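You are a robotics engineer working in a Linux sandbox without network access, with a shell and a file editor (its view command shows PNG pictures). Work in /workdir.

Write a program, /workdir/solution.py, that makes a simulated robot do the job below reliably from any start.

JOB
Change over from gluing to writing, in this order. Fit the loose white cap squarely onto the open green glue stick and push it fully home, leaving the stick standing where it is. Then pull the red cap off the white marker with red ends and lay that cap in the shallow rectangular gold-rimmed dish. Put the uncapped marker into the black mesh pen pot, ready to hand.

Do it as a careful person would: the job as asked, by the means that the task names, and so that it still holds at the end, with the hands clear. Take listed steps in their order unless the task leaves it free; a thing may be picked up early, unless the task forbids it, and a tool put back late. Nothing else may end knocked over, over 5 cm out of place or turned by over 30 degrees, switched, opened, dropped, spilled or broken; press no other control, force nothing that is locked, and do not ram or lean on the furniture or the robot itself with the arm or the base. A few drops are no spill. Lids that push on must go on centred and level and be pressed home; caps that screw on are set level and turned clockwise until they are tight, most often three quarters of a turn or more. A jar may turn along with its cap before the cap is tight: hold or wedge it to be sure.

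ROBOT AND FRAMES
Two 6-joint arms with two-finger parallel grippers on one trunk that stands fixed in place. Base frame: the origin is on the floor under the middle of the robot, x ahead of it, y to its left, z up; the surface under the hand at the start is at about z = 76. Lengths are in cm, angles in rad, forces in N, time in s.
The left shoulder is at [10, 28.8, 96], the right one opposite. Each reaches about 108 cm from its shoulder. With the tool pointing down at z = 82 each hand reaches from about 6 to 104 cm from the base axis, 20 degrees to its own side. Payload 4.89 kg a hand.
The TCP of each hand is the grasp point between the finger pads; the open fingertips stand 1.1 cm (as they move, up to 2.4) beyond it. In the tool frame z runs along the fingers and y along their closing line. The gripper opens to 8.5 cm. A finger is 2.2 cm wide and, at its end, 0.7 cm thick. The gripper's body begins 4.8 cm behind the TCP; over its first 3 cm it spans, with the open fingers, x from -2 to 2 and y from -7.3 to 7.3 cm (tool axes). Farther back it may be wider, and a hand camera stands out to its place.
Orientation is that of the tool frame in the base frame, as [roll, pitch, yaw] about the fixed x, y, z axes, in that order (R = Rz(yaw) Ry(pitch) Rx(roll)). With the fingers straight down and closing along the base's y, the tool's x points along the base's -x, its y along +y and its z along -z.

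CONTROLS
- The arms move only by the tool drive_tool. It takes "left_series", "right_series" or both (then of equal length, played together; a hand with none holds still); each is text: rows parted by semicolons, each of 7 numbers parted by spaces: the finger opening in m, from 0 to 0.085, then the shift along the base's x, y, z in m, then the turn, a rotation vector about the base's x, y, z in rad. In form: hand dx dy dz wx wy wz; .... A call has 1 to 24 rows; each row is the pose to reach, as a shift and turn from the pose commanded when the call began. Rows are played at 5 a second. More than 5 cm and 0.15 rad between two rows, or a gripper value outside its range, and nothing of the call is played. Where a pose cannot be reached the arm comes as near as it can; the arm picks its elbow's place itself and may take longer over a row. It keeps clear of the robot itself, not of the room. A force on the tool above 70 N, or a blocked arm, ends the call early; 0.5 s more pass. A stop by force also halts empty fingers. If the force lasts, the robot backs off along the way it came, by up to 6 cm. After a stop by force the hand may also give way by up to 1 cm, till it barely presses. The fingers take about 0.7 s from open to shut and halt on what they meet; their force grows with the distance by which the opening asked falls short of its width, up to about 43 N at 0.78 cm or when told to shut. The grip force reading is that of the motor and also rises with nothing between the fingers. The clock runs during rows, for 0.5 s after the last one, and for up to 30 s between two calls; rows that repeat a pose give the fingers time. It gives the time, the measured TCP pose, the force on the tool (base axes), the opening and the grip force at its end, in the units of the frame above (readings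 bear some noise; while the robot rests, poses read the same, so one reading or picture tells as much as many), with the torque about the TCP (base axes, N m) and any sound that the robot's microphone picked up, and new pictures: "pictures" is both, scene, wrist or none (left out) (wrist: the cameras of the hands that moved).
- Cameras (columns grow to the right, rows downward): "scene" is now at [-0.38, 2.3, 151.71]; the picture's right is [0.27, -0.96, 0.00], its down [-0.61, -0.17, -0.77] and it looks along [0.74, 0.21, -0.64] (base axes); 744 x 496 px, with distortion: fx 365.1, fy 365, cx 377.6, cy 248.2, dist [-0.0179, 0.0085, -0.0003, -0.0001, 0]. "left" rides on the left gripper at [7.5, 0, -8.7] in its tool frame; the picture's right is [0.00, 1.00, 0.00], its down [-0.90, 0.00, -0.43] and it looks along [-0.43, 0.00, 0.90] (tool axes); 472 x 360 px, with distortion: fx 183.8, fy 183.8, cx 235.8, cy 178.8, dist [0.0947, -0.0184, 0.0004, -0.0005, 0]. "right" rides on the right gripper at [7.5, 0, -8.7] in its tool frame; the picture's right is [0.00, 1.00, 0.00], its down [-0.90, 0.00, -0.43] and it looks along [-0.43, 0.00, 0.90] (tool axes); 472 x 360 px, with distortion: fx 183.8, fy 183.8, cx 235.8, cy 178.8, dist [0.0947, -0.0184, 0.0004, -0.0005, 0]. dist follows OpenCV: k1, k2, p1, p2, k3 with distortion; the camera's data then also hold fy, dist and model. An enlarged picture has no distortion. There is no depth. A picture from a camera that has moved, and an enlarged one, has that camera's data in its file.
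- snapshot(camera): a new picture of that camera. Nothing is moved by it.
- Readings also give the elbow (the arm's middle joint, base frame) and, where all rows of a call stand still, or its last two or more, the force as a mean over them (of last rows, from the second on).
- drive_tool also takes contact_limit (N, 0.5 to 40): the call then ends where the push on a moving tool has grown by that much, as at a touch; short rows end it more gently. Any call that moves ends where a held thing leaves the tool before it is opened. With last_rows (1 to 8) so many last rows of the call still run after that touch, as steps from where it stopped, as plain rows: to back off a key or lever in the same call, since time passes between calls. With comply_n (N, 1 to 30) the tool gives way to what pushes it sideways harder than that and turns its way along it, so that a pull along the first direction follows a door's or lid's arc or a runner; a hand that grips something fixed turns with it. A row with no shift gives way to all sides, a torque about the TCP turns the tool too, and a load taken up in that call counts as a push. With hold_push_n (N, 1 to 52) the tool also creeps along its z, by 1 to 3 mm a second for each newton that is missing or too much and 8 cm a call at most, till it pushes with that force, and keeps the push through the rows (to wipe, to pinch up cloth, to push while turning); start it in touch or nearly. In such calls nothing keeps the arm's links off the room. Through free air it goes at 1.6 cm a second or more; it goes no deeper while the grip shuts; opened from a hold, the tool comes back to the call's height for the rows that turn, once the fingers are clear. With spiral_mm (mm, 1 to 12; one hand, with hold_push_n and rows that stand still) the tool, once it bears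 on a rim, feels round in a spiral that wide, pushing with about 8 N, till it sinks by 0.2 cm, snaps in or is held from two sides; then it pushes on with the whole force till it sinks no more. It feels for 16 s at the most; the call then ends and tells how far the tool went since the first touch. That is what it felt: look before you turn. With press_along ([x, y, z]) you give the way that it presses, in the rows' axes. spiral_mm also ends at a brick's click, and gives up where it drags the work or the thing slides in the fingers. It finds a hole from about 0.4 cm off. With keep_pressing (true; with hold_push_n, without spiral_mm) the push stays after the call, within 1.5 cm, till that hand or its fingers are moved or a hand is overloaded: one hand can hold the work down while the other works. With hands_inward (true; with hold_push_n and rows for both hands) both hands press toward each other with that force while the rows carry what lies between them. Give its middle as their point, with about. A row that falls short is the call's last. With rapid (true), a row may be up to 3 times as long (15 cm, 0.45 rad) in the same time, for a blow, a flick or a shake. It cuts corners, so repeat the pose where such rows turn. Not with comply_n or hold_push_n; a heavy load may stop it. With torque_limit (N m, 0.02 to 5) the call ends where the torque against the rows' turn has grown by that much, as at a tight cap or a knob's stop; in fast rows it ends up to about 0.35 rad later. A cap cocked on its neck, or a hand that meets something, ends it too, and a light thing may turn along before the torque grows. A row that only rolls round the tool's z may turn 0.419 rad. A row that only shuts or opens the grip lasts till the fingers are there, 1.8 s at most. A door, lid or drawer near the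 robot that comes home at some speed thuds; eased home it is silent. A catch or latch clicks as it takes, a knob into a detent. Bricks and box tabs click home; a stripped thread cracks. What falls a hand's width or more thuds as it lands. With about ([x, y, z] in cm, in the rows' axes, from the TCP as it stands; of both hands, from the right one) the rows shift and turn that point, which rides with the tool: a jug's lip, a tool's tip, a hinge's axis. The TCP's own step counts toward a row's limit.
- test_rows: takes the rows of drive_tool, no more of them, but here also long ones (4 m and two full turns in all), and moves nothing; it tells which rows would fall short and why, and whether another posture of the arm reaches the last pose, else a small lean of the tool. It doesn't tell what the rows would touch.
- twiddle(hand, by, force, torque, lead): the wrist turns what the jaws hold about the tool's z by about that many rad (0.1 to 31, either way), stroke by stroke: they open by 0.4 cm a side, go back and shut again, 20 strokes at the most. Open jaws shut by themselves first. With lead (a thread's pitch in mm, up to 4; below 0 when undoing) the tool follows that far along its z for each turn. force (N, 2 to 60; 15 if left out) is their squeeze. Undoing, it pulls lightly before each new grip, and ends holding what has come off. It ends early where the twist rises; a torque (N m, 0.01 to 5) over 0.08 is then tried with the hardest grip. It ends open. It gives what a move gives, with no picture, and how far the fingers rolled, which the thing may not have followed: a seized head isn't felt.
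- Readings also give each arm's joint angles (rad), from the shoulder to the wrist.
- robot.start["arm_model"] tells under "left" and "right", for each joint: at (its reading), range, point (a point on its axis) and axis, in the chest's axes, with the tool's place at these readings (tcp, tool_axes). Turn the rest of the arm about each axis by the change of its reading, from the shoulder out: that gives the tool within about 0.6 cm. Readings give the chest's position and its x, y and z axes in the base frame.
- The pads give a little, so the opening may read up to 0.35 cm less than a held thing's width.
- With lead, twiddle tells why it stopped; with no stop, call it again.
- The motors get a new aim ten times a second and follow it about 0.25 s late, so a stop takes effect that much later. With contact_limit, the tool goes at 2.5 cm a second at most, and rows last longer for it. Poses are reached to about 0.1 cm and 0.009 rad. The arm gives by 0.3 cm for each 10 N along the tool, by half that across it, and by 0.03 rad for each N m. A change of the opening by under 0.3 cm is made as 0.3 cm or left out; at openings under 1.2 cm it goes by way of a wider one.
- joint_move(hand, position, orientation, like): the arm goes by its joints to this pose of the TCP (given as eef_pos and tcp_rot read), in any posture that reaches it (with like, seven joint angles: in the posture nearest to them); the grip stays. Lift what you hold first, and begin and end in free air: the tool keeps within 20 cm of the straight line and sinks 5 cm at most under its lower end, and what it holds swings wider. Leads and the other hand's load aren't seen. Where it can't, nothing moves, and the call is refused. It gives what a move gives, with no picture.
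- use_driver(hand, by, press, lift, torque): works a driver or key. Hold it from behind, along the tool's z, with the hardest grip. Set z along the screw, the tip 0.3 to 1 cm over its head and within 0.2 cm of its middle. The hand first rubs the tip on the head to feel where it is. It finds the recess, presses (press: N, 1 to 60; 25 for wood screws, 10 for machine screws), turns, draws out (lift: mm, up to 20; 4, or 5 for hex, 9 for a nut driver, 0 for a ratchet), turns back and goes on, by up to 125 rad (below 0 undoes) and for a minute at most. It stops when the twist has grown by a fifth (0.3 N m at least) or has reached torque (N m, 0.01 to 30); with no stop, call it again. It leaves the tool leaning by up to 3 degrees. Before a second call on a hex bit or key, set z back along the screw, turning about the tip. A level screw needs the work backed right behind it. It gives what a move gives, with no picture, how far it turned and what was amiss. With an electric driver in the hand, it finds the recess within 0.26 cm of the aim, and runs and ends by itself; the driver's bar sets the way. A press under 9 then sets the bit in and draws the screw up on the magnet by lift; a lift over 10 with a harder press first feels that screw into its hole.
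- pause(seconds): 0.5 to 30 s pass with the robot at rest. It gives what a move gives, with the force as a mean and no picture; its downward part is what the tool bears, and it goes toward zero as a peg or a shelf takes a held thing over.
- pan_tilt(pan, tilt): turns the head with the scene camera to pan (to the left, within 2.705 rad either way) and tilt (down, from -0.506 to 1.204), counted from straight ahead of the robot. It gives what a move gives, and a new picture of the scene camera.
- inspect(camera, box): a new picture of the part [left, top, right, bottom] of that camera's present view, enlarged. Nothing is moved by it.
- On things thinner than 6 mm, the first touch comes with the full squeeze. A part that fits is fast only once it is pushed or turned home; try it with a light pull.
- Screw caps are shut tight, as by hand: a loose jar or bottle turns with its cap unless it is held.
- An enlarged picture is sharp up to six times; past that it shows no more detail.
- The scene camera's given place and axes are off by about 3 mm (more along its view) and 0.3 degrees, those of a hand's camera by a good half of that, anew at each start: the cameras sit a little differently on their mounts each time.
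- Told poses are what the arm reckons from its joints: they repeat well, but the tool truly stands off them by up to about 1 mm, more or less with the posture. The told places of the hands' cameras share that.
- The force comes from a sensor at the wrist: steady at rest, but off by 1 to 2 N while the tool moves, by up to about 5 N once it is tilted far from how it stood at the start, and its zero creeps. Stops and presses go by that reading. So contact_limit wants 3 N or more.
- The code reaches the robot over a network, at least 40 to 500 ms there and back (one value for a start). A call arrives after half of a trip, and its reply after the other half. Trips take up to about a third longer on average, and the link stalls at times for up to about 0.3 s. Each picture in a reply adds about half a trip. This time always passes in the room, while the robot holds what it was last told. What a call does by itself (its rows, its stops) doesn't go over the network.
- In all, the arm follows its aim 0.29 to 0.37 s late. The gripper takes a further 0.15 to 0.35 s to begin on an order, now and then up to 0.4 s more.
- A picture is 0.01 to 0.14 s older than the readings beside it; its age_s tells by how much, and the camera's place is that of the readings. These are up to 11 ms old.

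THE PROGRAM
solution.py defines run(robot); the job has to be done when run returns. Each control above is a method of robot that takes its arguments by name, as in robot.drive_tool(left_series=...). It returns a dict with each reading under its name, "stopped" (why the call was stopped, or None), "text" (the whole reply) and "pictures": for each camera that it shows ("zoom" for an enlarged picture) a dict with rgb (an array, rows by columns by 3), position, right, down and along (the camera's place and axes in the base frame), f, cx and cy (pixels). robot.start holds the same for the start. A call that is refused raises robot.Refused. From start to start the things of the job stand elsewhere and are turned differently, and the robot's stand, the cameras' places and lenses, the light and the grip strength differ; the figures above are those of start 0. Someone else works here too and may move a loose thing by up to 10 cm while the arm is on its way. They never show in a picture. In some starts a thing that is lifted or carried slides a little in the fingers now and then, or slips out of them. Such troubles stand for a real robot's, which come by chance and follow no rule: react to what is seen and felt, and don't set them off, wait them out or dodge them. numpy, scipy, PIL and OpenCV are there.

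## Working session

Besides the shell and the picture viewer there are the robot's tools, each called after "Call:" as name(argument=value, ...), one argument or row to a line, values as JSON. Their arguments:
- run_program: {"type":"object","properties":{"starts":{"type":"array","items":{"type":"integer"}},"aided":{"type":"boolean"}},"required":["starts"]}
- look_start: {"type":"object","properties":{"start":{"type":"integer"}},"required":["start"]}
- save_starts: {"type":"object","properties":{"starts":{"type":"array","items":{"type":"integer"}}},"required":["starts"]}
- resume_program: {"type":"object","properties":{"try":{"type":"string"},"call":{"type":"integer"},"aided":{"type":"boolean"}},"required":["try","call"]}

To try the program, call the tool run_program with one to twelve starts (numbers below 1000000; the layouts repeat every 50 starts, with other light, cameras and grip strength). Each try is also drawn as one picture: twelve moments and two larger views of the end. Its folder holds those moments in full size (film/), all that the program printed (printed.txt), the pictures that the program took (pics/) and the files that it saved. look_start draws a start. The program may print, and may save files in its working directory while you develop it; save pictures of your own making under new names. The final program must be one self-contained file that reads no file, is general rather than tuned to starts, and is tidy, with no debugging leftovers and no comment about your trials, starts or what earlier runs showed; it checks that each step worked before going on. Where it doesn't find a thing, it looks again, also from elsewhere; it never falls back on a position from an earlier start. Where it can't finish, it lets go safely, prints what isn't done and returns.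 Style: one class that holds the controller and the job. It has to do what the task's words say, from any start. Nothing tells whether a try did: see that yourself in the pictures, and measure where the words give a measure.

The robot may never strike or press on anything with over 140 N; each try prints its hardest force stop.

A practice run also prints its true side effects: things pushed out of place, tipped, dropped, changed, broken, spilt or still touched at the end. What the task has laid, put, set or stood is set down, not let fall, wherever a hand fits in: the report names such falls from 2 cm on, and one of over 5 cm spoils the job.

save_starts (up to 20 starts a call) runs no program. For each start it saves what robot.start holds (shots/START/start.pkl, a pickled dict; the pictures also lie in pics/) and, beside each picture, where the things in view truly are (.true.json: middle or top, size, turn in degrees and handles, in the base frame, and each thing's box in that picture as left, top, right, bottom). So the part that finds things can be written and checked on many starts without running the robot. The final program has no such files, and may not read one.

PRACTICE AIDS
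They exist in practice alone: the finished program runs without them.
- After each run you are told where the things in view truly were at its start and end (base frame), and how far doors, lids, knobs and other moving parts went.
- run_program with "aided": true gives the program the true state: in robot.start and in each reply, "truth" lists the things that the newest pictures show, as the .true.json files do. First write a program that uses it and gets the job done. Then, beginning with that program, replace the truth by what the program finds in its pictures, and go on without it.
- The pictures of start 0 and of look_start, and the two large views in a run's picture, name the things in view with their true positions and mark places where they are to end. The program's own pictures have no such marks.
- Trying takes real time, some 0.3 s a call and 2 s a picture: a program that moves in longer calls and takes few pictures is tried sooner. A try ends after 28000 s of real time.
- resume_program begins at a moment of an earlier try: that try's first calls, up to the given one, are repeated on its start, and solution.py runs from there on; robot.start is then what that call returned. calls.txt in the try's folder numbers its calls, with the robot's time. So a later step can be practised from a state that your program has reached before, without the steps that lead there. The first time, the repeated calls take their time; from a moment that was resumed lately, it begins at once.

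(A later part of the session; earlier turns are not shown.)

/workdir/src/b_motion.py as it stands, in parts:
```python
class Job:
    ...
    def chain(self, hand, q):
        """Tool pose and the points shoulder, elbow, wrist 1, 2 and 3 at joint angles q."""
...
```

Call:
run_program(
  starts=[1,12],
  aided=true,
)

```text
start 1: the program crashed; ended at 16 s after 6 calls; force stops 0; side effects: none; picture: runs/014_start1/film.png
truly, at the start (base frame, cm): glue stick middle [58.6, 26.3, 80.1], turned -136.0 degrees; red marker middle [70.1, 9.1, 76.8], turned 0.0 degrees; gold-rimmed dish middle [125.8, 0.7, 77.1], turned -90.0 degrees; pen pot middle [71.3, -43.6, 80.9], turned 38.0 degrees; glue stick cap middle [72.0, 27.0, 77.3], turned -90.0 degrees; red marker cap middle [70.2, 14.4, 76.8], turned 0.0 degrees
truly, at the end (base frame, cm): glue stick middle [58.6, 26.3, 80.1], turned -136.0 degrees; red marker middle [70.5, 7.8, 76.8], turned 58.0 degrees; gold-rimmed dish middle [125.8, 0.7, 77.1], turned -90.0 degrees; pen pot middle [71.3, -43.6, 80.9], turned 38.0 degrees; red marker cap middle [66.0, 10.6, 76.8], turned 58.0 degrees; glue stick cap middle [72.0, 27.0, 77.3], turned -90.0 degrees; trimmer rail middle [99.3, 0.8, 77.8], turned to -0.0 degrees (shut 0.0, open 100.0); clear charm box middle [96.5, -7.9, 77.6], turned -102.0 degrees; paper trimmer middle [101.8, 6.3, 77.4], turned -102.0 degrees; swing-out ruler middle [105.0, 16.4, 77.2], turned to 0.0 degrees (shut 0.0, open 90.0); black offcut middle [105.6, -3.1, 76.6], its own corners [[100.7, -0.3, 76.4], [104.5, -8.6, 76.3], [110.5, -5.9, 76.5], [106.7, 2.4, 76.5]], 100% lying open; big sheet of black cardstock middle [100.2, 30.2, 76.6], its own corners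 [[94.8, 47.1, 76.4], [82.6, 32.7, 76.3], [105.6, 13.4, 77.7], [117.8, 27.7, 76.5]], 100% lying open; pink craft mat middle [107.0, 23.1, 76.1], turned -90.0 degrees
truly, parts that move: trimmer rail turns from 0 (shut) to 100 (open) degrees: -0 at the start, -0 to -0 on the way, -0 at the end; swing-out ruler turns from 0 (shut) to 90 (open) degrees: 0 at the start, 0 to 0 on the way, 0 at the end
right depth 1.05 room 3.4 [ 0.86  0.28 -0.44]
left depth 1.35 room 5.1 [ 0.85 -0.26 -0.46]
    3 grip 10.823830759903586 6.5 0.0
    7 hover [70.1  9.1 76.8]
   11 w 1.4 30.7 [-0.42 -0.03  1.75]
Traceback (most recent call last):
  File "solution.py", line 441, in run
    Job(robot).run()
    ~~~~~~~~~~~~~~^^
  File "solution.py", line 396, in run
    self.travel(A, *self.holding_pose(th, wh, tail, way)); self.call('snapshot', camera='scene')
    ~~~~~~~~~~~^^^^^^^^^^^^^^^^^^^^^^^^^^^^^^^^^^^^^^^^^^
  File "solution.py", line 281, in travel
    self.play({hand: path[:-1] + [(p, R)]})
    ~~~~~~~~~^^^^^^^^^^^^^^^^^^^^^^^^^^^^^^
  File "solution.py", line 211, in play
    raise Trouble(reply["stopped"])
<run_path>.Trouble: stopped in row 11 (right hand): the held thing left the tool; the commanded pose is now the measured one

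start 12: the program ran to its end; ended at 66 s after 33 calls; force stops 0; side effects: red marker is still touched; picture: runs/014_start12/film.png
truly, at the start (base frame, cm): glue stick middle [70.7, 29.7, 80.1], turned -164.0 degrees; red marker middle [70.1, 4.1, 76.8], turned 0.0 degrees; gold-rimmed dish middle [125.8, -4.3, 77.1], turned -90.0 degrees; pen pot middle [76.3, -32.1, 80.9], turned 16.0 degrees; glue stick cap middle [72.0, 22.0, 77.3], turned -90.0 degrees
truly, at the end (base frame, cm): glue stick middle [70.7, 29.7, 80.1], turned -164.0 degrees; red marker middle [111.8, -8.8, 86.9], turned -104.0 degrees; gold-rimmed dish middle [125.8, -4.3, 77.1], turned -90.0 degrees; pen pot middle [73.8, -32.4, 80.9], turned 15.0 degrees; black offcut middle [105.6, -8.1, 76.6], its own corners [[100.7, -5.3, 76.4], [104.5, -13.6, 76.3], [110.5, -10.9, 76.5], [106.7, -2.5, 76.5]], 100% lying open; trimmer rail middle [99.3, -4.2, 77.8], turned to -0.0 degrees (shut 0.0, open 100.0); clear charm box middle [96.5, -12.8, 77.6], turned -102.0 degrees; camper card middle [114.6, -8.3, 76.6], its own corners [[109.8, -4.2, 76.5], [109.3, -11.8, 76.7], [119.5, -12.4, 76.5], [120.0, -4.9, 76.4]], 100% lying open; card with little trees middle [115.4, -7.8, 76.5], its own corners [[110.3, -3.9, 76.4], [110.2, -11.5, 76.6], [120.4, -11.6, 76.3], [120.5, -4.0, 76.3]], 100% lying open; peach striped card middle [115.2, -6.9, 76.3], its own corners [[110.0, -3.2, 76.3], [110.1, -10.7, 76.6], [120.3, -10.6, 76.3], [120.2, -3.0, 76.3]], 100% lying open; paper trimmer middle [101.8, 1.4, 77.4], turned -102.0 degrees; width stop middle [117.3, -3.6, 78.0], slid to 0.0 (shut 0.0, open 9.0); pencil middle [108.0, -24.0, 76.4], turned -2.0 degrees; red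 marker cap middle [121.8, -9.9, 78.2], turned -112.0 degrees; gold aeroplane middle [124.1, -2.2, 76.8], turned -68.0 degrees; swing-out ruler middle [105.0, 11.5, 77.2], turned to 0.0 degrees (shut 0.0, open 90.0)
truly, parts that move: trimmer rail turns from 0 (shut) to 100 (open) degrees: -0 at the start, -0 to -0 on the way, -0 at the end; swing-out ruler turns from 0 (shut) to 90 (open) degrees: 0 at the start, 0 to 0 on the way, 0 at the end; width stop slides from 0 (shut) to 90 (open) mm: 0 at the start, 0 to 0 on the way, 0 at the end
right depth 1.80 room 1.2 [ 0.8   0.22 -0.55]
    3 grip 13.504013961937146 6.5 0.0
    7 hover [70.1  4.1 76.8]
   11 w 1.41 19.4 [-0.48  0.06  1.69]
   16 offered [-0.51  0.04  1.74] 90 [ 0.05 -0.08  0.  ]
   26 tail 1.41 [1.47 0.05 7.57]
   31 cap 1.84 [1.46 0.03 7.58] cap [69.9, 2.1, 103.9] tilt 90 droop 0
   33 pop 0.9552151185208491 heard: pop
   37 gap 2 1.0755137034495768
   46 loose [1.48 0.05 7.56] cap [70.7, 2.9, 103.6] tilt 100 droop 10
   51 near [1.54 0.05 7.57] cap [118.1, -10.8, 83.3] tilt 123 droop 11
   53 there [ 0.11 -0.03  0.58] [0.11 1.52 0.24 2.75 1.44 2.9 ] cap [122.2, -9.8, 79.9] tilt 123 droop 12
   61 rolled 2 cap [122.3, -9.5, 78.5] tilt 141 droop 29
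   66 end cap [121.8, -9.9, 78.2] tilt 121 droop 9 rim x 120.2
```

```bash
cd /workdir; ls; ls runs; wc -l src/*; cat src/a_head.py src/b_motion.py
```

```text
e1.py
e2.py
e3.py
e4.py
e5.py
lib0.py
mont.py
off.py
pics
runs
shots
show.sh
solution.py
src
start0
t1.py
t2.py
t3.py
t4.py
tab.py
v
003_start0
004_start0
005_start0
006_start0
007_start0
008_start0
009_start0
010_start0
011_start0
012_start0
013_start0
014_start1
014_start12
   70 src/a_head.py
  218 src/b_motion.py
   67 src/d_rod.py
   69 src/e6.py
   17 src/x_dev.py
  441 total
import itertools

import cv2
import numpy as np
from scipy.spatial.transform import Rotation

X, Y, Z = np.eye(3)
HANDS = ("left", "right")
OTHER = {"left": "right", "right": "left"}
INWARD = {"left": -1.0, "right": 1.0}
JOINTS = [0, 1, 3, 4, 5, 6]

# Sizes in cm.
TABLE = 76.0
FINGERTIP = 2.35
LINK_R = 4.1
STICK_R, STICK_H, STICK_BAND = 1.25, 8.3, (1.0, 6.65)
LID_R, LID_H = 1.32, 2.7
MARKER_R, MARKER_L, BARREL = 0.7, 12.2, (1.3, 9.55)
CAP_R, CAP_L = 0.85, 3.7
POT_R, POT_H, POT_FLOOR = 4.0, 9.8, 0.7
DISH_HALF, DISH_CORNER, DISH_RIM, DISH_FLOOR = np.array([5.6, 7.9]), 1.7, 78.0, 76.6


def unit(v):
    v = np.asarray(v, float)
    return v / np.linalg.norm(v)


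def heading(angle, slope=0.0):
    """Unit vector at this azimuth that points down by slope."""
    return np.array([np.cos(angle) * np.cos(slope), np.sin(angle) * np.cos(slope), -np.sin(slope)])


def azimuth(v):
    return np.arctan2(v[1], v[0])


def turn(vector):
    return Rotation.from_rotvec(vector).as_matrix()


def turn_between(start, end):
    return Rotation.from_matrix(end @ start.T).as_rotvec()


def frame(z, x):
    """Tool axes with the fingers along z and the camera toward x."""
    z = unit(z)
    x = unit(x - z * np.dot(x, z))
    return np.column_stack([x, np.cross(z, x), z])


def at_height(xy, z):
    return np.array([xy[0], xy[1], z], float)


def beads(start, end, radius, count):
    """Spheres (x, y, z, r) in a row."""
    return np.column_stack([np.linspace(start, end, count), np.full(count, radius)])


class Trouble(Exception):
    """A step did not work."""


DIP = np.radians(12)
ROLLS = (0.15, 0.95)


class Job:
    def __init__(self, robot):
        self.robot = robot
        self.last = robot.start
        self.opening = {hand: 8.5 for hand in HANDS}
        self.load = {hand: np.zeros((0, 4)) for hand in HANDS}
        self.posts = {}
        model = robot.start["arm_model"]["right"]
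        points = np.array(model["point"])[JOINTS]
        across = unit(model["axis"][1])
        self.limits = np.array(model["range"])[JOINTS]
        self.root = points[0] + np.round(robot.start["chest position"])
        self.upper = np.linalg.norm(np.cross(points[2] - points[1], across))
        self.fore = np.linalg.norm(np.cross(points[3] - points[2], across))
        self.fore_offset = (points[3] - points[0]) @ across
        self.offset = (points[4] - points[0]) @ across
        self.knuckle = abs((points[5] - points[4]) @ unit(model["axis"][5]))
        self.tool = (model["tcp"] - points[4]) @ unit(model["tool_axes"][2])

    # ---- kinematics: the left arm is the mirror image of the right one ----

    def chain(self, hand, q):
        """Tool pose and the points shoulder, elbow, wrist 1, 2 and 3 at joint angles q."""
        ahead, side = heading(q[0]), heading(q[0] + np.pi / 2)
        shoulder = self.root + self.fore_offset * side
        elbow = shoulder + self.upper * (np.sin(q[1]) * ahead + np.cos(q[1]) * Z)
        wrist1 = elbow + self.fore * (np.sin(q[1] + q[2]) * ahead + np.cos(q[1] + q[2]) * Z)
        wrist2 = wrist1 + (self.offset - self.fore_offset) * side
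        pitch = q[3] - q[1] - q[2]
        knuckle = np.cos(pitch) * ahead + np.sin(pitch) * Z
        z = np.sin(q[4]) * (np.sin(pitch) * ahead - np.cos(pitch) * Z) + np.cos(q[4]) * side
        x = -np.cos(q[5]) * knuckle - np.sin(q[5]) * np.cross(z, knuckle)
        wrist3 = wrist2 + self.knuckle * knuckle
        mirror = np.array([1.0, INWARD[hand], 1.0])
        points = np.array([shoulder, elbow, wrist1, wrist2, wrist3]) * mirror
        return (wrist3 + self.tool * z) * mirror, frame(z * mirror, x * mirror), points

    def solve(self, hand, p, R, bend=0.09):
        """Joint angles for a tool pose, with the elbow up and bent by at least bend; else None."""
        mirror = np.array([1.0, INWARD[hand], 1.0])
        z, x = R[:, 2] * mirror, R[:, 0] * mirror
        wrist3 = p * mirror - self.tool * z - self.root
        swing = azimuth(wrist3) - np.arcsin(min(1.0, self.offset / np.hypot(*wrist3[:2])))
        ahead, side = heading(swing), heading(swing + np.pi / 2)
        yaw = np.arccos(np.clip(z @ side, -1, 1))
        pitch = np.arctan2(z @ ahead, -z[2])
        knuckle = np.cos(pitch) * ahead + np.sin(pitch) * Z
        wrist1 = wrist3 - self.knuckle * knuckle
        out, up = wrist1 @ ahead, wrist1[2]
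        cosine = (out ** 2 + up ** 2 - self.upper ** 2 - self.fore ** 2) / (2 * self.upper * self.fore)
        if not -1 < cosine <= np.cos(bend) or np.sin(yaw) < 0.3:
            return None
        elbow = np.arccos(cosine)
        lift = np.arctan2(out, up) - np.arctan2(self.fore * np.sin(elbow), self.upper + self.fore * cosine)
        roll = np.arctan2(-x @ np.cross(z, knuckle), -x @ knuckle)
        q = np.array([swing, lift, elbow, pitch + lift + elbow, yaw, roll])
        return q if np.all((q > self.limits[:, 0] + 0.02) & (q < self.limits[:, 1] - 0.02)) else None

    def pose(self, hand):
        angles = self.last[hand + "_tcp_rot"]
        return np.array(self.last[hand + "_eef_pos"]), Rotation.from_euler("xyz", angles).as_matrix()

    def joints(self, hand):
        return np.array(self.last[hand + "_joint angles"])[JOINTS]

    def shoulder(self, hand):
        return self.root * [1.0, INWARD[hand], 1.0]

    def outward(self, hand, point):
        """Azimuth from this arm's shoulder to a point."""
        return azimuth(point - self.shoulder(hand))

    # ---- clearance ----

    def hand_spheres(self, hand, p, R, opening=None):
        half = (self.opening[hand] if opening is None else opening) / 2
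        rows = [beads([0, 0, -11.5], [0, 0, -self.tool], 3.9, 6),
                beads([4.0, 0, -9.7], [8.0, 0, -9.7], 2.6, 3)]
        for s in (-1, 1):
            rows += [beads([x, s * (half + 0.45), 1.85], [x, s * (half + 0.7), -1.5], 0.55, 4) for x in (-0.6, 0.6)]
            rows += [beads([0, s * (half + 1.0), -3.0], [0, s * (4.7 + 0.22 * half), -6.6], 1.6, 4),
                     beads([0, 0, -6.8], [0, s * (4.4 + 0.22 * half), -7.5], 2.0, 4)]
        spheres = np.vstack(rows + [self.load[hand]])
        return np.column_stack([spheres[:, :3] @ R.T + p, spheres[:, 3]])

    def arm_spheres(self, hand, q, opening=None):
        p, R, (shoulder, elbow, wrist1, wrist2, wrist3) = self.chain(hand, q)
        knuckle, side = unit(wrist3 - wrist2), unit(wrist2 - wrist1)
        return np.vstack([beads(shoulder + 13 * side, elbow + 13 * side, 6.0, 9),
                          beads(elbow, wrist1, LINK_R, 17),
                          beads(wrist1 - 3.0 * side, wrist2, LINK_R, 8),
                          beads(wrist2 - 3.0 * knuckle, wrist3, LINK_R, 7),
                          beads(wrist3, wrist3 - 3.0 * R[:, 2], LINK_R, 2),
                          self.hand_spheres(hand, p, R, opening)])

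    def clearance(self, spheres, skip=(), floor=None):
        """Least gap between spheres and the tall things, and a floor at this height if given."""
        gap = np.inf if floor is None else np.min(spheres[:, 2] - spheres[:, 3]) - floor
        for name, (centre, radius, top) in self.posts.items():
            if name not in skip:
                aside = np.hypot(*(spheres[:, :2] - centre[:2]).T) - radius
                above = spheres[:, 2] - top
                apart = np.hypot(np.maximum(aside, 0), np.maximum(above, 0)) + np.minimum(np.maximum(aside, above), 0)
                gap = min(gap, np.min(apart - spheres[:, 3]))
        return gap

    @staticmethod
    def apart(one, two):
        distance = np.linalg.norm(one[:, None, :3] - two[None, :, :3], axis=2)
        return np.min(distance - one[:, None, 3] - two[None, :, 3])

    # ---- motion ----

    def call(self, name, **arguments):
        reply = getattr(self.robot, name)(**arguments)
        if "left_eef_pos" in reply:
            self.last = reply
        return reply

    def play(self, paths, may_stop=False, **options):
        """Drive the hands through lists of poses, one pose a row."""
        total, done = max(len(path) for path in paths.values()), 0
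        while done < total:
            base = {hand: self.pose(hand) for hand in paths}
            rows = []
            while len(rows) < 24 and done < total:
                row = {}
                for hand, path in paths.items():
                    p, R = path[min(done, len(path) - 1)]
                    row[hand] = [self.opening[hand] / 100, *(p - base[hand][0]) / 100, *turn_between(base[hand][1], R)]
                if max(np.linalg.norm(values[4:]) for values in row.values()) > 2.0:
                    break
                rows.append(row)
                done += 1
            series = {hand + "_series": ";".join(" ".join("%.5f" % v for v in row[hand]) for row in rows)
                      for hand in paths}
            reply = self.call("drive_tool", pictures="none", **series, **options)
            if reply["stopped"]:
                if may_stop:
                    break
                raise Trouble(reply["stopped"])
        return reply

    @staticmethod
    def sample(curve, step=4.0, swivel=0.125):
        """Poses along curve(0..1), easing in and out, no farther apart than step and swivel."""
        marks = np.linspace(0, 1, 41)
        poses = [curve(u) for u in marks]
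        cost = np.cumsum([0] + [max(np.linalg.norm(a[0] - b[0]) / step,
                                    np.linalg.norm(turn_between(a[1], b[1])) / swivel, 1e-6)
                                for a, b in zip(poses, poses[1:])])
        count = int(np.ceil(cost[-1])) + 2
        pace = np.minimum(1, np.minimum(np.arange(1, count + 1), np.arange(count, 0, -1)) / 2.5)
        return [curve(u) for u in np.interp(np.cumsum(pace) / pace.sum() * cost[-1], cost, marks)]

    def line(self, start, end, step=4.0, swivel=0.125):
        spin = turn_between(start[1], end[1])
        return self.sample(lambda u: (start[0] + u * (end[0] - start[0]), turn(u * spin) @ start[1]), step, swivel)

    def arc(self, hand, start, end, step=4.0, swivel=0.125):
        return self.sample(lambda u: self.chain(hand, start + u * (end - start))[:2], step, swivel)

    def move(self, hand, p, R=None, step=3.0, swivel=0.125, **options):
        now = self.pose(hand)
        return self.play({hand: self.line(now, (p, now[1] if R is None else R), step, swivel)}, **options)

    def shift(self, hand, by, step=3.0, **options):
        return self.move(hand, self.pose(hand)[0] + by, step=step, **options)

    def fingers(self, hand, opening):
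        self.opening[hand] = opening
        self.play({hand: [self.pose(hand)]}, may_stop=True)
        return self.last[hand + "_width"]

    def raised(self, hand, q, rise):
        """Joint angles with the tool higher by rise, drawn toward the shoulder as far as that takes."""
        p, R, _ = self.chain(hand, q)
        back = -heading(self.outward(hand, p))
        found = (self.solve(hand, p + rise * Z + draw * back, R, 0.3) for draw in range(0, 40, 3))
        return next((angles for angles in found if angles is not None), q)

    def travel(self, hand, p, R, step=4.0, swivel=0.125):
        """Go to a pose in free air by the joints, on a way that clears the things and the other arm."""
        start, goal = self.joints(hand), self.solve(hand, p, R)
        if goal is None:
            raise Trouble("a pose is out of the %s arm's reach" % hand)
        other = self.arm_spheres(OTHER[hand], self.joints(OTHER[hand]))

        def room(q):
            spheres = self.arm_spheres(hand, q)
            return min(self.clearance(spheres, floor=TABLE + 3), self.apart(spheres, other))

        def least_room(way):
            return min(room(q) for a, b in zip(way, way[1:])
                       for q in np.linspace(a, b, 3 + int(np.abs(b - a).max() / 0.08)))

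        ways = [[start, goal]]
        for rise in (6, 14, 24):
            first, second = self.raised(hand, start, rise), self.raised(hand, goal, rise)
            ways += [[start, first, goal], [start, second, goal], [start, first, second, goal]]
        for inward in (0.2, 0.45):
            aside = np.array([inward, 0, 0, 0, 0, 0])
            ways.append([start, self.raised(hand, start, 10) - aside, self.raised(hand, goal, 10) - aside, goal])
        needed = min(2.5, room(start) - 0.2, room(goal) - 0.2)
        way = next((way for way in ways if least_room(way) >= needed), None)
        if way is None:
            way = max(ways, key=least_room)
            if least_room(way) < min(needed, 0.5):
                raise Trouble("there is no clear way for the %s arm" % hand)
        path = [pose for a, b in zip(way, way[1:]) for pose in self.arc(hand, a, b, step, swivel)]
        self.play({hand: path[:-1] + [(p, R)]})

    def park_pose(self, hand):
        return np.array([44.0, -50.0 * INWARD[hand], 112.0]), frame(-Z, -X)

    def park(self, hand):
        self.travel(hand, *self.park_pose(hand))
```

```bash
cd /workdir; cat src/d_rod.py src/x_dev.py src/e6.py; cat tab.py mont.py show.sh
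```

```text
    # ---- handling a rod: the marker or the pencil ----

    def carry(self, hand, tail, way, length, radius):
        """Note a rod in the hand; gives its tail and direction in the tool's frame."""
        p, R = self.pose(hand)
        tail, way = (tail - p) @ R, way @ R
        self.load[hand] = beads(tail, tail + length * way, radius, 10)
        return tail, way

    def rod_grips(self, hand, tail, way, spots, leans, opening):
        """Grips from above on a lying rod, as (room, pose, spot, lean)."""
        level = unit(way * [1, 1, 0])
        for spot, lean, side in itertools.product(spots, leans, (1, -1)):
            z = np.sin(lean) * level - np.cos(lean) * Z
            R = frame(z, side * level)
            tip = at_height(tail + spot * way, TABLE + 0.14 + 1.1 * abs(np.sin(lean)))
            tip = tip + level * np.tan(lean) * ((tail + spot * way)[2] - tip[2])
            p = tip - FINGERTIP * z
            angles = [self.solve(hand, p + rise * Z, R, 0.25) for rise in (0, 4, 9)]
            if all(q is not None for q in angles):
                yield min(self.clearance(self.arm_spheres(hand, q, opening)) for q in angles), (p, R), spot, lean

    def meeting(self, taker):
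        """Where a rod's tail is offered to this hand, and the way the rod then points."""
        return np.array([62.0, -6.0 * INWARD[taker], 104.0]), heading(0.8 * INWARD[taker])

    @staticmethod
    def holding_pose(tail_in_hand, way_in_hand, tail, way):
        """Tool pose that puts a rod held from above at this tail and level direction."""
        up_in_hand = unit(np.cross(np.cross(way_in_hand, -Z), way_in_hand))
        R = frame(way, Z) @ frame(way_in_hand, up_in_hand).T
        return tail - R @ tail_in_hand, R

    def take_tail(self, hand, tail, way, bite):
        """Grip the last bite cm of a level rod with the fingers nearly along it."""
        R = frame(heading(azimuth(way), DIP), Z)
        grip = tail + bite * way - R @ [0.3, 0, FINGERTIP]
        self.opening[hand] = 3.2
        self.travel(hand, grip - 6 * R[:, 2], R)
        self.move(hand, grip, R, step=1.5)
        return self.fingers(hand, 0)

    def roll_pose(self, hand, plan, roll, offset=0.0):
        R = turn(-INWARD[hand] * roll * plan["z"]) @ frame(plan["z"], Z)
        return plan["point"] + offset - R @ plan["point_in_hand"], R

    def plan_delivery(self, hand, point_in_hand, height=79.6):
        """The pose that gets a held rod's point farthest, up to a cap's length, over the dish's rim."""
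        centre, axes = self.dish
        side = -INWARD[hand] * np.sign(axes[1][1]) * axes[1]
        entry = at_height(centre - DISH_HALF[0] * axes[0] + (DISH_HALF[1] - 2.0) * side, height)
        radial, square = self.outward(hand, entry), azimuth(axes[0])
        for depth in np.arange(4.2, -0.1, -0.15):
            found = []
            for share, pitch in itertools.product((1, 0.5, 0), np.radians(np.arange(26, 52, 1.5))):
                course = radial + share * (square - radial)
                plan = {"point": entry + depth * heading(course), "z": heading(course, pitch),
                        "point_in_hand": point_in_hand, "depth": depth, "hand": hand}
                angles = [self.solve(hand, *self.roll_pose(hand, plan, roll)) for roll in ROLLS]
                if all(q is not None for q in angles):
                    plan["room"] = min(self.clearance(self.arm_spheres(hand, q, 1.4)) for q in angles)
                    if plan["room"] > 0.9:
                        found.append((min(plan["room"], 2.5) + share - abs(pitch - 0.65), len(found), plan))
            if found:
                return max(found)[2]
        return None

    # ---- dev ----
    def T(self):
        return {t['name']: t for t in self.last.get('truth', [])}
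    def tv(self, name):
        t = self.T().get(name)
        return None if t is None else np.array(t['centre'])
    def log(self, tag, *a):
        print('%5.0f' % self.last['time_s'], tag, *a, *[l for l in self.last['text'].split('\n') if 'heard' in l])
    def rel(self, hand, name):
        p, R = self.pose(hand); v = self.tv(name)
        return None if v is None else (v - p) @ R
    def capinfo(self, dish=None):
        T = self.T(); t = T.get('red marker cap')
        if t is None: return 'no cap'
        s = 'cap %s tilt %s' % (t['centre'], t.get('tilt'))
        if 'red marker' in T: s += ' droop %d' % (t.get('tilt', 0) - T['red marker'].get('tilt', 0))
        return s
    def run(self):
        np.set_printoptions(precision=2, suppress=True, linewidth=150)
        T = self.T()
        self.posts = {'stick': (self.tv('glue stick'), 1.35, 85.4), 'pot': (self.tv('pen pot'), POT_R, TABLE + POT_H)}
        yaw = np.radians(T['gold-rimmed dish']['yaw'] + 90)
        e1 = heading(yaw); e1 *= np.sign(e1[0])
        self.dish = (self.tv('gold-rimmed dish'), (e1, np.cross(Z, e1)))
        bite = 0.75
        pin = np.array([0.3, 0, FINGERTIP]) + (MARKER_L - bite) * np.array([np.sin(DIP), 0, np.cos(DIP)])
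        plans = [p for p in (self.plan_delivery(h, pin, HEIGHT) for h in ('right', 'left')) if p]
        for p in plans: print(p['hand'], 'depth %.2f room %.1f' % (p['depth'], p['room']), p['z'])
        plan = max(plans, key=lambda p: min(p['depth'], 3.5)); B = plan['hand']; A = OTHER[B]
        way = unit([0, 1, 0.012]); tail = self.tv('red marker') - 6.1 * way
        self.park(B)
        room, (p, R), spot, lean = max(self.rod_grips(A, tail, way, np.arange(4.5, 12.1, 0.5), np.radians([0, -20, 20]), 3.4),
                                       key=lambda g: min(g[0], 2) - 0.05 * abs(g[2] - 6.5) - abs(g[3]))
        self.log('grip', room, spot, lean)
        self.opening[A] = 3.4
        self.travel(A, p + 9 * Z, R); self.log('hover', self.tv('red marker'))
        self.move(A, p, R, step=2); self.log('w', self.fingers(A, 0), self.last[A + '_grasp_force'], self.rel(A, 'red marker'))
        th, wh = self.carry(A, tail, way, 13.25, 0.85)
        self.shift(A, 9 * Z)
        tail, way = self.meeting(B)
        self.travel(A, *self.holding_pose(th, wh, tail, way)); self.call('snapshot', camera='scene')
        self.log('offered', self.rel(A, 'red marker'), self.T()['red marker']['tilt'], self.tv('red marker') - 6.1 * way - tail)
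        self.load[A] = self.load[A][:0]
        self.log('tail', self.take_tail(B, tail, way, bite), self.rel(B, 'red marker'))
        th, wh = self.carry(B, tail, way, 14.3, 0.9)
        self.fingers(A, 3.4)
        self.move(A, tail + 11.5 * way + 1.5 * Z, frame(-Z, self.pose(A)[1][:, 0]), step=2)
        self.log('cap', self.fingers(A, 0), self.rel(B, 'red marker'), self.capinfo())
        d0 = (self.pose(A)[0] - self.pose(B)[0]) @ way
        self.shift(A, 0.9 * way, step=0.3); self.log('pop', (self.pose(A)[0] - self.pose(B)[0]) @ way - d0)
        for i in range(3):
            err = GAP - ((self.pose(A)[0] - self.pose(B)[0]) @ way - d0)
            if abs(err) < 0.025: break
            self.shift(A, err * way)
        self.log('gap', i, (self.pose(A)[0] - self.pose(B)[0]) @ way - d0)
        self.fingers(A, 3.6); self.shift(A, 5 * Z); self.park(A)
        self.log('loose', self.rel(B, 'red marker'), self.capinfo())
        back = -heading(azimuth(plan['z']))
        self.travel(B, *self.roll_pose(B, plan, ROLLS[0], 4 * back + 4 * Z), step=3, swivel=0.1)
        self.call('snapshot', camera=B)
        self.log('near', self.rel(B, 'red marker'), self.capinfo())
        p, R = self.roll_pose(B, plan, ROLLS[0])
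        self.play({B: self.arc(B, self.joints(B), self.solve(B, p, R), 1.0) + [(p, R)]})
        self.log('there', self.pose(B)[0] - p, self.joints(B), self.capinfo())
        for i in range(12):
            self.play({B: self.sample(lambda u: self.roll_pose(B, plan, ROLLS[0] + (ROLLS[1] - ROLLS[0]) * u), 4, 0.135)
                          + self.sample(lambda u: self.roll_pose(B, plan, ROLLS[1] + (ROLLS[0] - ROLLS[1]) * u), 4, 0.135)})
            T = self.T()
            if 'red marker cap' not in T or self.tv('red marker cap')[2] < HEIGHT - 1.0: break
        self.log('rolled', i + 1, self.capinfo())
        self.zoomat(B, plan['point'], 6)
        self.move(B, *self.roll_pose(B, plan, ROLLS[0], 2.5 * back + 0.8 * Z), step=0.7)
        self.move(B, *self.roll_pose(B, plan, ROLLS[0], 5 * back + 5 * Z + 4 * INWARD[B] * Y), step=2)
        self.zoomat(B, at_height(plan['point'], 77.5), 6)
        self.log('end', self.capinfo(), 'rim x', self.dish[0][0] - 5.6)

    def zoomat(self, cam, P, half):
        pic = self.call('snapshot', camera=cam)['pictures'][cam]
        d = P - pic['position']; z = d @ pic['along']
        u, v = d @ pic['right'] / z * pic['f'] + pic['cx'], d @ pic['down'] / z * pic['f'] + pic['cy']
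        a = half * pic['f'] / z; b = a * 0.76
        return self.call('inspect', camera=cam, box=[int(u - a), int(v - b), int(u + a), int(v + b)])

GAP, HEIGHT = 1.04, 79.6
def run(robot):
    Job(robot).run()
import json,pickle,glob
import numpy as np
for s in range(40):
    T={}
    vis={}
    for c in ['scene','left','right']:
        for t in json.load(open(f'shots/{s}/pics/000_{c}.true.json'))['things']:
            T[t['name']]=t; vis.setdefault(t['name'],'') ; vis[t['name']]+=c[0]
    d=pickle.load(open(f'shots/{s}/start.pkl','rb'))
    print(s,'L',d['left_eef_pos'],'R',d['right_eef_pos'],d['head pan, tilt'],d['pictures']['scene']['position'],d['chest position'])
    for n in sorted(T):
        t=T[n]; print('    ',n.ljust(18),t['centre'],t['size'],t['yaw'],t['tilt'],t['foot_top_z'],vis[n],{k:v for k,v in t.items() if k not in('name','centre','size','yaw','tilt','foot_top_z','box')} or '')
import sys,cv2,numpy as np
# mont.py out cols width files...
out,cols,w=sys.argv[1],int(sys.argv[2]),int(sys.argv[3]); ims=[]
for f in sys.argv[4:]:
    im=cv2.imread(f); h=int(w*0.72); s=min(w/im.shape[1],h/im.shape[0]); im=cv2.resize(im,None,fx=s,fy=s,interpolation=cv2.INTER_AREA if s<1 else cv2.INTER_CUBIC)
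    t=np.zeros((h,w,3),np.uint8); t[:im.shape[0],:im.shape[1]]=im[:h,:w]
    p=f.split('/'); lab=(p[1] if len(p)>2 else '')+' '+p[-1][:-4]
    cv2.putText(t,lab,(3,12),0,0.4,(0,255,255),1); ims.append(t)
while len(ims)%cols: ims.append(ims[0]*0)
cv2.imwrite(out,np.vstack([np.hstack(ims[i:i+cols]) for i in range(0,len(ims),cols)]))
#!/bin/bash
for d in "$@"; do echo "== $d"; cat runs/$d/printed.txt | cut -c1-220; done
```

View /workdir/start0/pics/000_scene.png

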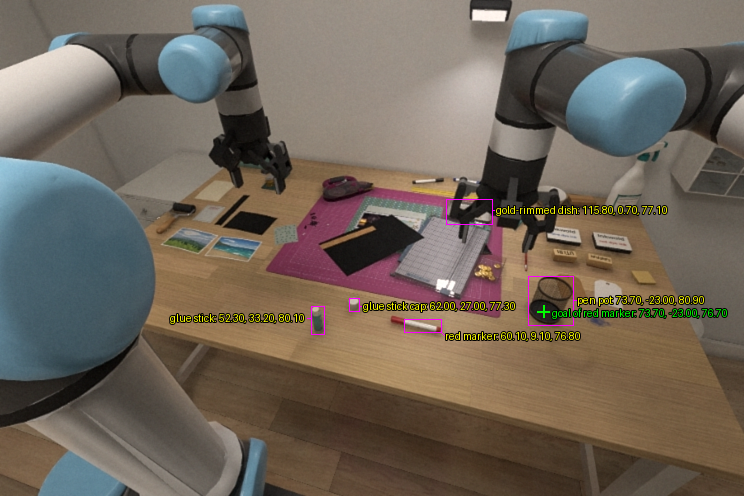

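```bash
cd /workdir; ./show.sh 014_start12; ls runs/014_start12 runs/014_start12/pics runs/014_start12/film; cat runs/014_start12/calls.txt | cut -c1-150 | tail -30
```

```text
== 014_start12
right depth 1.80 room 1.2 [ 0.8   0.22 -0.55]
    3 grip 13.504013961937146 6.5 0.0
    7 hover [70.1  4.1 76.8]
   11 w 1.41 19.4 [-0.48  0.06  1.69]
   16 offered [-0.51  0.04  1.74] 90 [ 0.05 -0.08  0.  ]
   26 tail 1.41 [1.47 0.05 7.57]
   31 cap 1.84 [1.46 0.03 7.58] cap [69.9, 2.1, 103.9] tilt 90 droop 0
   33 pop 0.9552151185208491 heard: pop
   37 gap 2 1.0755137034495768
   46 loose [1.48 0.05 7.56] cap [70.7, 2.9, 103.6] tilt 100 droop 10
   51 near [1.54 0.05 7.57] cap [118.1, -10.8, 83.3] tilt 123 droop 11
   53 there [ 0.11 -0.03  0.58] [0.11 1.52 0.24 2.75 1.44 2.9 ] cap [122.2, -9.8, 79.9] tilt 123 droop 12
   61 rolled 2 cap [122.3, -9.5, 78.5] tilt 141 droop 29
   66 end cap [121.8, -9.9, 78.2] tilt 121 droop 9 rim x 120.2
runs/014_start12:
calls.txt
film
film.png
pics
printed.txt
solution.py

runs/014_start12/film:
00_0s.png
01_7s.png
02_13s.png
03_16s.png
04_23s.png
05_28s.png
06_39s.png
07_44s.png
08_51s.png
09_57s.png
10_64s.png
11_66s.png

runs/014_start12/pics:
000_left.json
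000_left.png
000_right.json
000_right.png
000_scene.json
000_scene.png
009_scene.json
009_scene.png
032_right.json
032_right.png
037_right.json
037_right.png
038_zoom.json
038_zoom.png
042_right.json
042_right.png
043_zoom.json
043_zoom.png
4 11.1 s drive_tool
5 12.8 s drive_tool
6 15.5 s drive_tool
7 15.6 s snapshot
8 20.3 s drive_tool
9 22.7 s drive_tool
10 24.7 s drive_tool
11 26.3 s drive_tool
12 27.7 s drive_tool
13 29.6 s drive_tool
14 31.0 s drive_tool
15 33.0 s drive_tool
16 34.4 s drive_tool
17 35.8 s drive_tool
18 37.2 s drive_tool
19 38.6 s drive_tool
20 40.2 s drive_tool
21 44.4 s drive_tool
22 46.0 s drive_tool
23 50.7 s drive_tool
24 50.8 s snapshot
25 53.4 s drive_tool
26 57.4 s drive_tool
27 61.4 s drive_tool
28 61.5 s snapshot
29 61.7 s inspect
30 63.7 s drive_tool
31 65.7 s drive_tool
32 65.8 s snapshot
33 66.0 s inspect
```

```bash
cd /workdir; python3 tab.py | awk '/^12 /{f=1} /^13 /{f=0} f' | cut -c1-150; python3 tab.py | awk '/^    /{print $1,$2,$3}' | sed 's/\[.*//' | sort | uniq -c
cat > t5.py <<'E'
import pickle,numpy as np
exec(open('src/a_head.py').read()+open('src/b_motion.py').read())
class R: start=pickle.load(open('shots/12/start.pkl','rb'))
j=Job(R); np.set_printoptions(precision=2,suppress=True)
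print(j.root,j.upper,j.fore,j.fore_offset,j.offset,j.knuckle,j.tool); print(j.limits)
print(j.chain('right',np.array([0.11,1.52,0.24,2.75,1.44,2.9])))
E
python3 t5.py
```

```text
12 L [47.28, 30.1, 112.14] R [52.75, -18.87, 114.64] [0.122, 0.86] [ -0.89   0.95 150.31] [0.01, 0.01, 96.0]
     glue stick         [70.7, 29.7, 80.1] [2.5, 2.5, 8.3] -164.0 0 [76.0, 84.3] slr 
     glue stick cap     [72.0, 22.0, 77.3] [2.7, 2.6, 2.7] -90.0 0 [76.0, 78.7] slr 
     gold-rimmed dish   [125.8, -4.3, 77.1] [15.8, 11.2, 1.8] -90.0 0 [76.2, 78.0] slr 
     pen pot            [76.3, -32.1, 80.9] [8.0, 8.0, 9.8] 16.0 0 [76.0, 85.8] slr 
     red marker         [70.1, 4.1, 76.8] [1.4, 1.4, 12.2] 0.0 89 [75.8, 77.7] slr 
     40 glue stick 
     38 glue stick cap
      1 gold button 
     40 gold-rimmed dish 
     40 pen pot 
     40 red marker 
     30 red marker cap
[  6. -42.  96.] 42.4982073844783 39.19551628873804 0.6998283237698225 13.400324351118691 9.995409030753821 24.204380686767337
[[-2.97  2.97]
 [-1.66  1.95]
 [ 0.03  2.86]
 [-1.15  4.76]
 [-2.97  2.97]
 [-3.05  3.05]]
(array([110.03, -13.85,  85.98]), array([[ 0.48,  0.34,  0.81],
       [ 0.29, -0.93,  0.22],
       [ 0.83,  0.13, -0.54]]), array([[  5.92, -41.3 ,  96.  ],
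       [ 48.11, -36.65,  98.16],
       [ 86.37, -32.42,  90.79],
       [ 84.98, -19.8 ,  90.79],
       [ 90.43, -19.19,  99.14]]))
```

```bash
cd /workdir; python3 mont.py v/m.png 2 744 runs/014_start12/film/{07_44s,08_51s,09_57s,11_66s}.png
```

```text
(no output)
```

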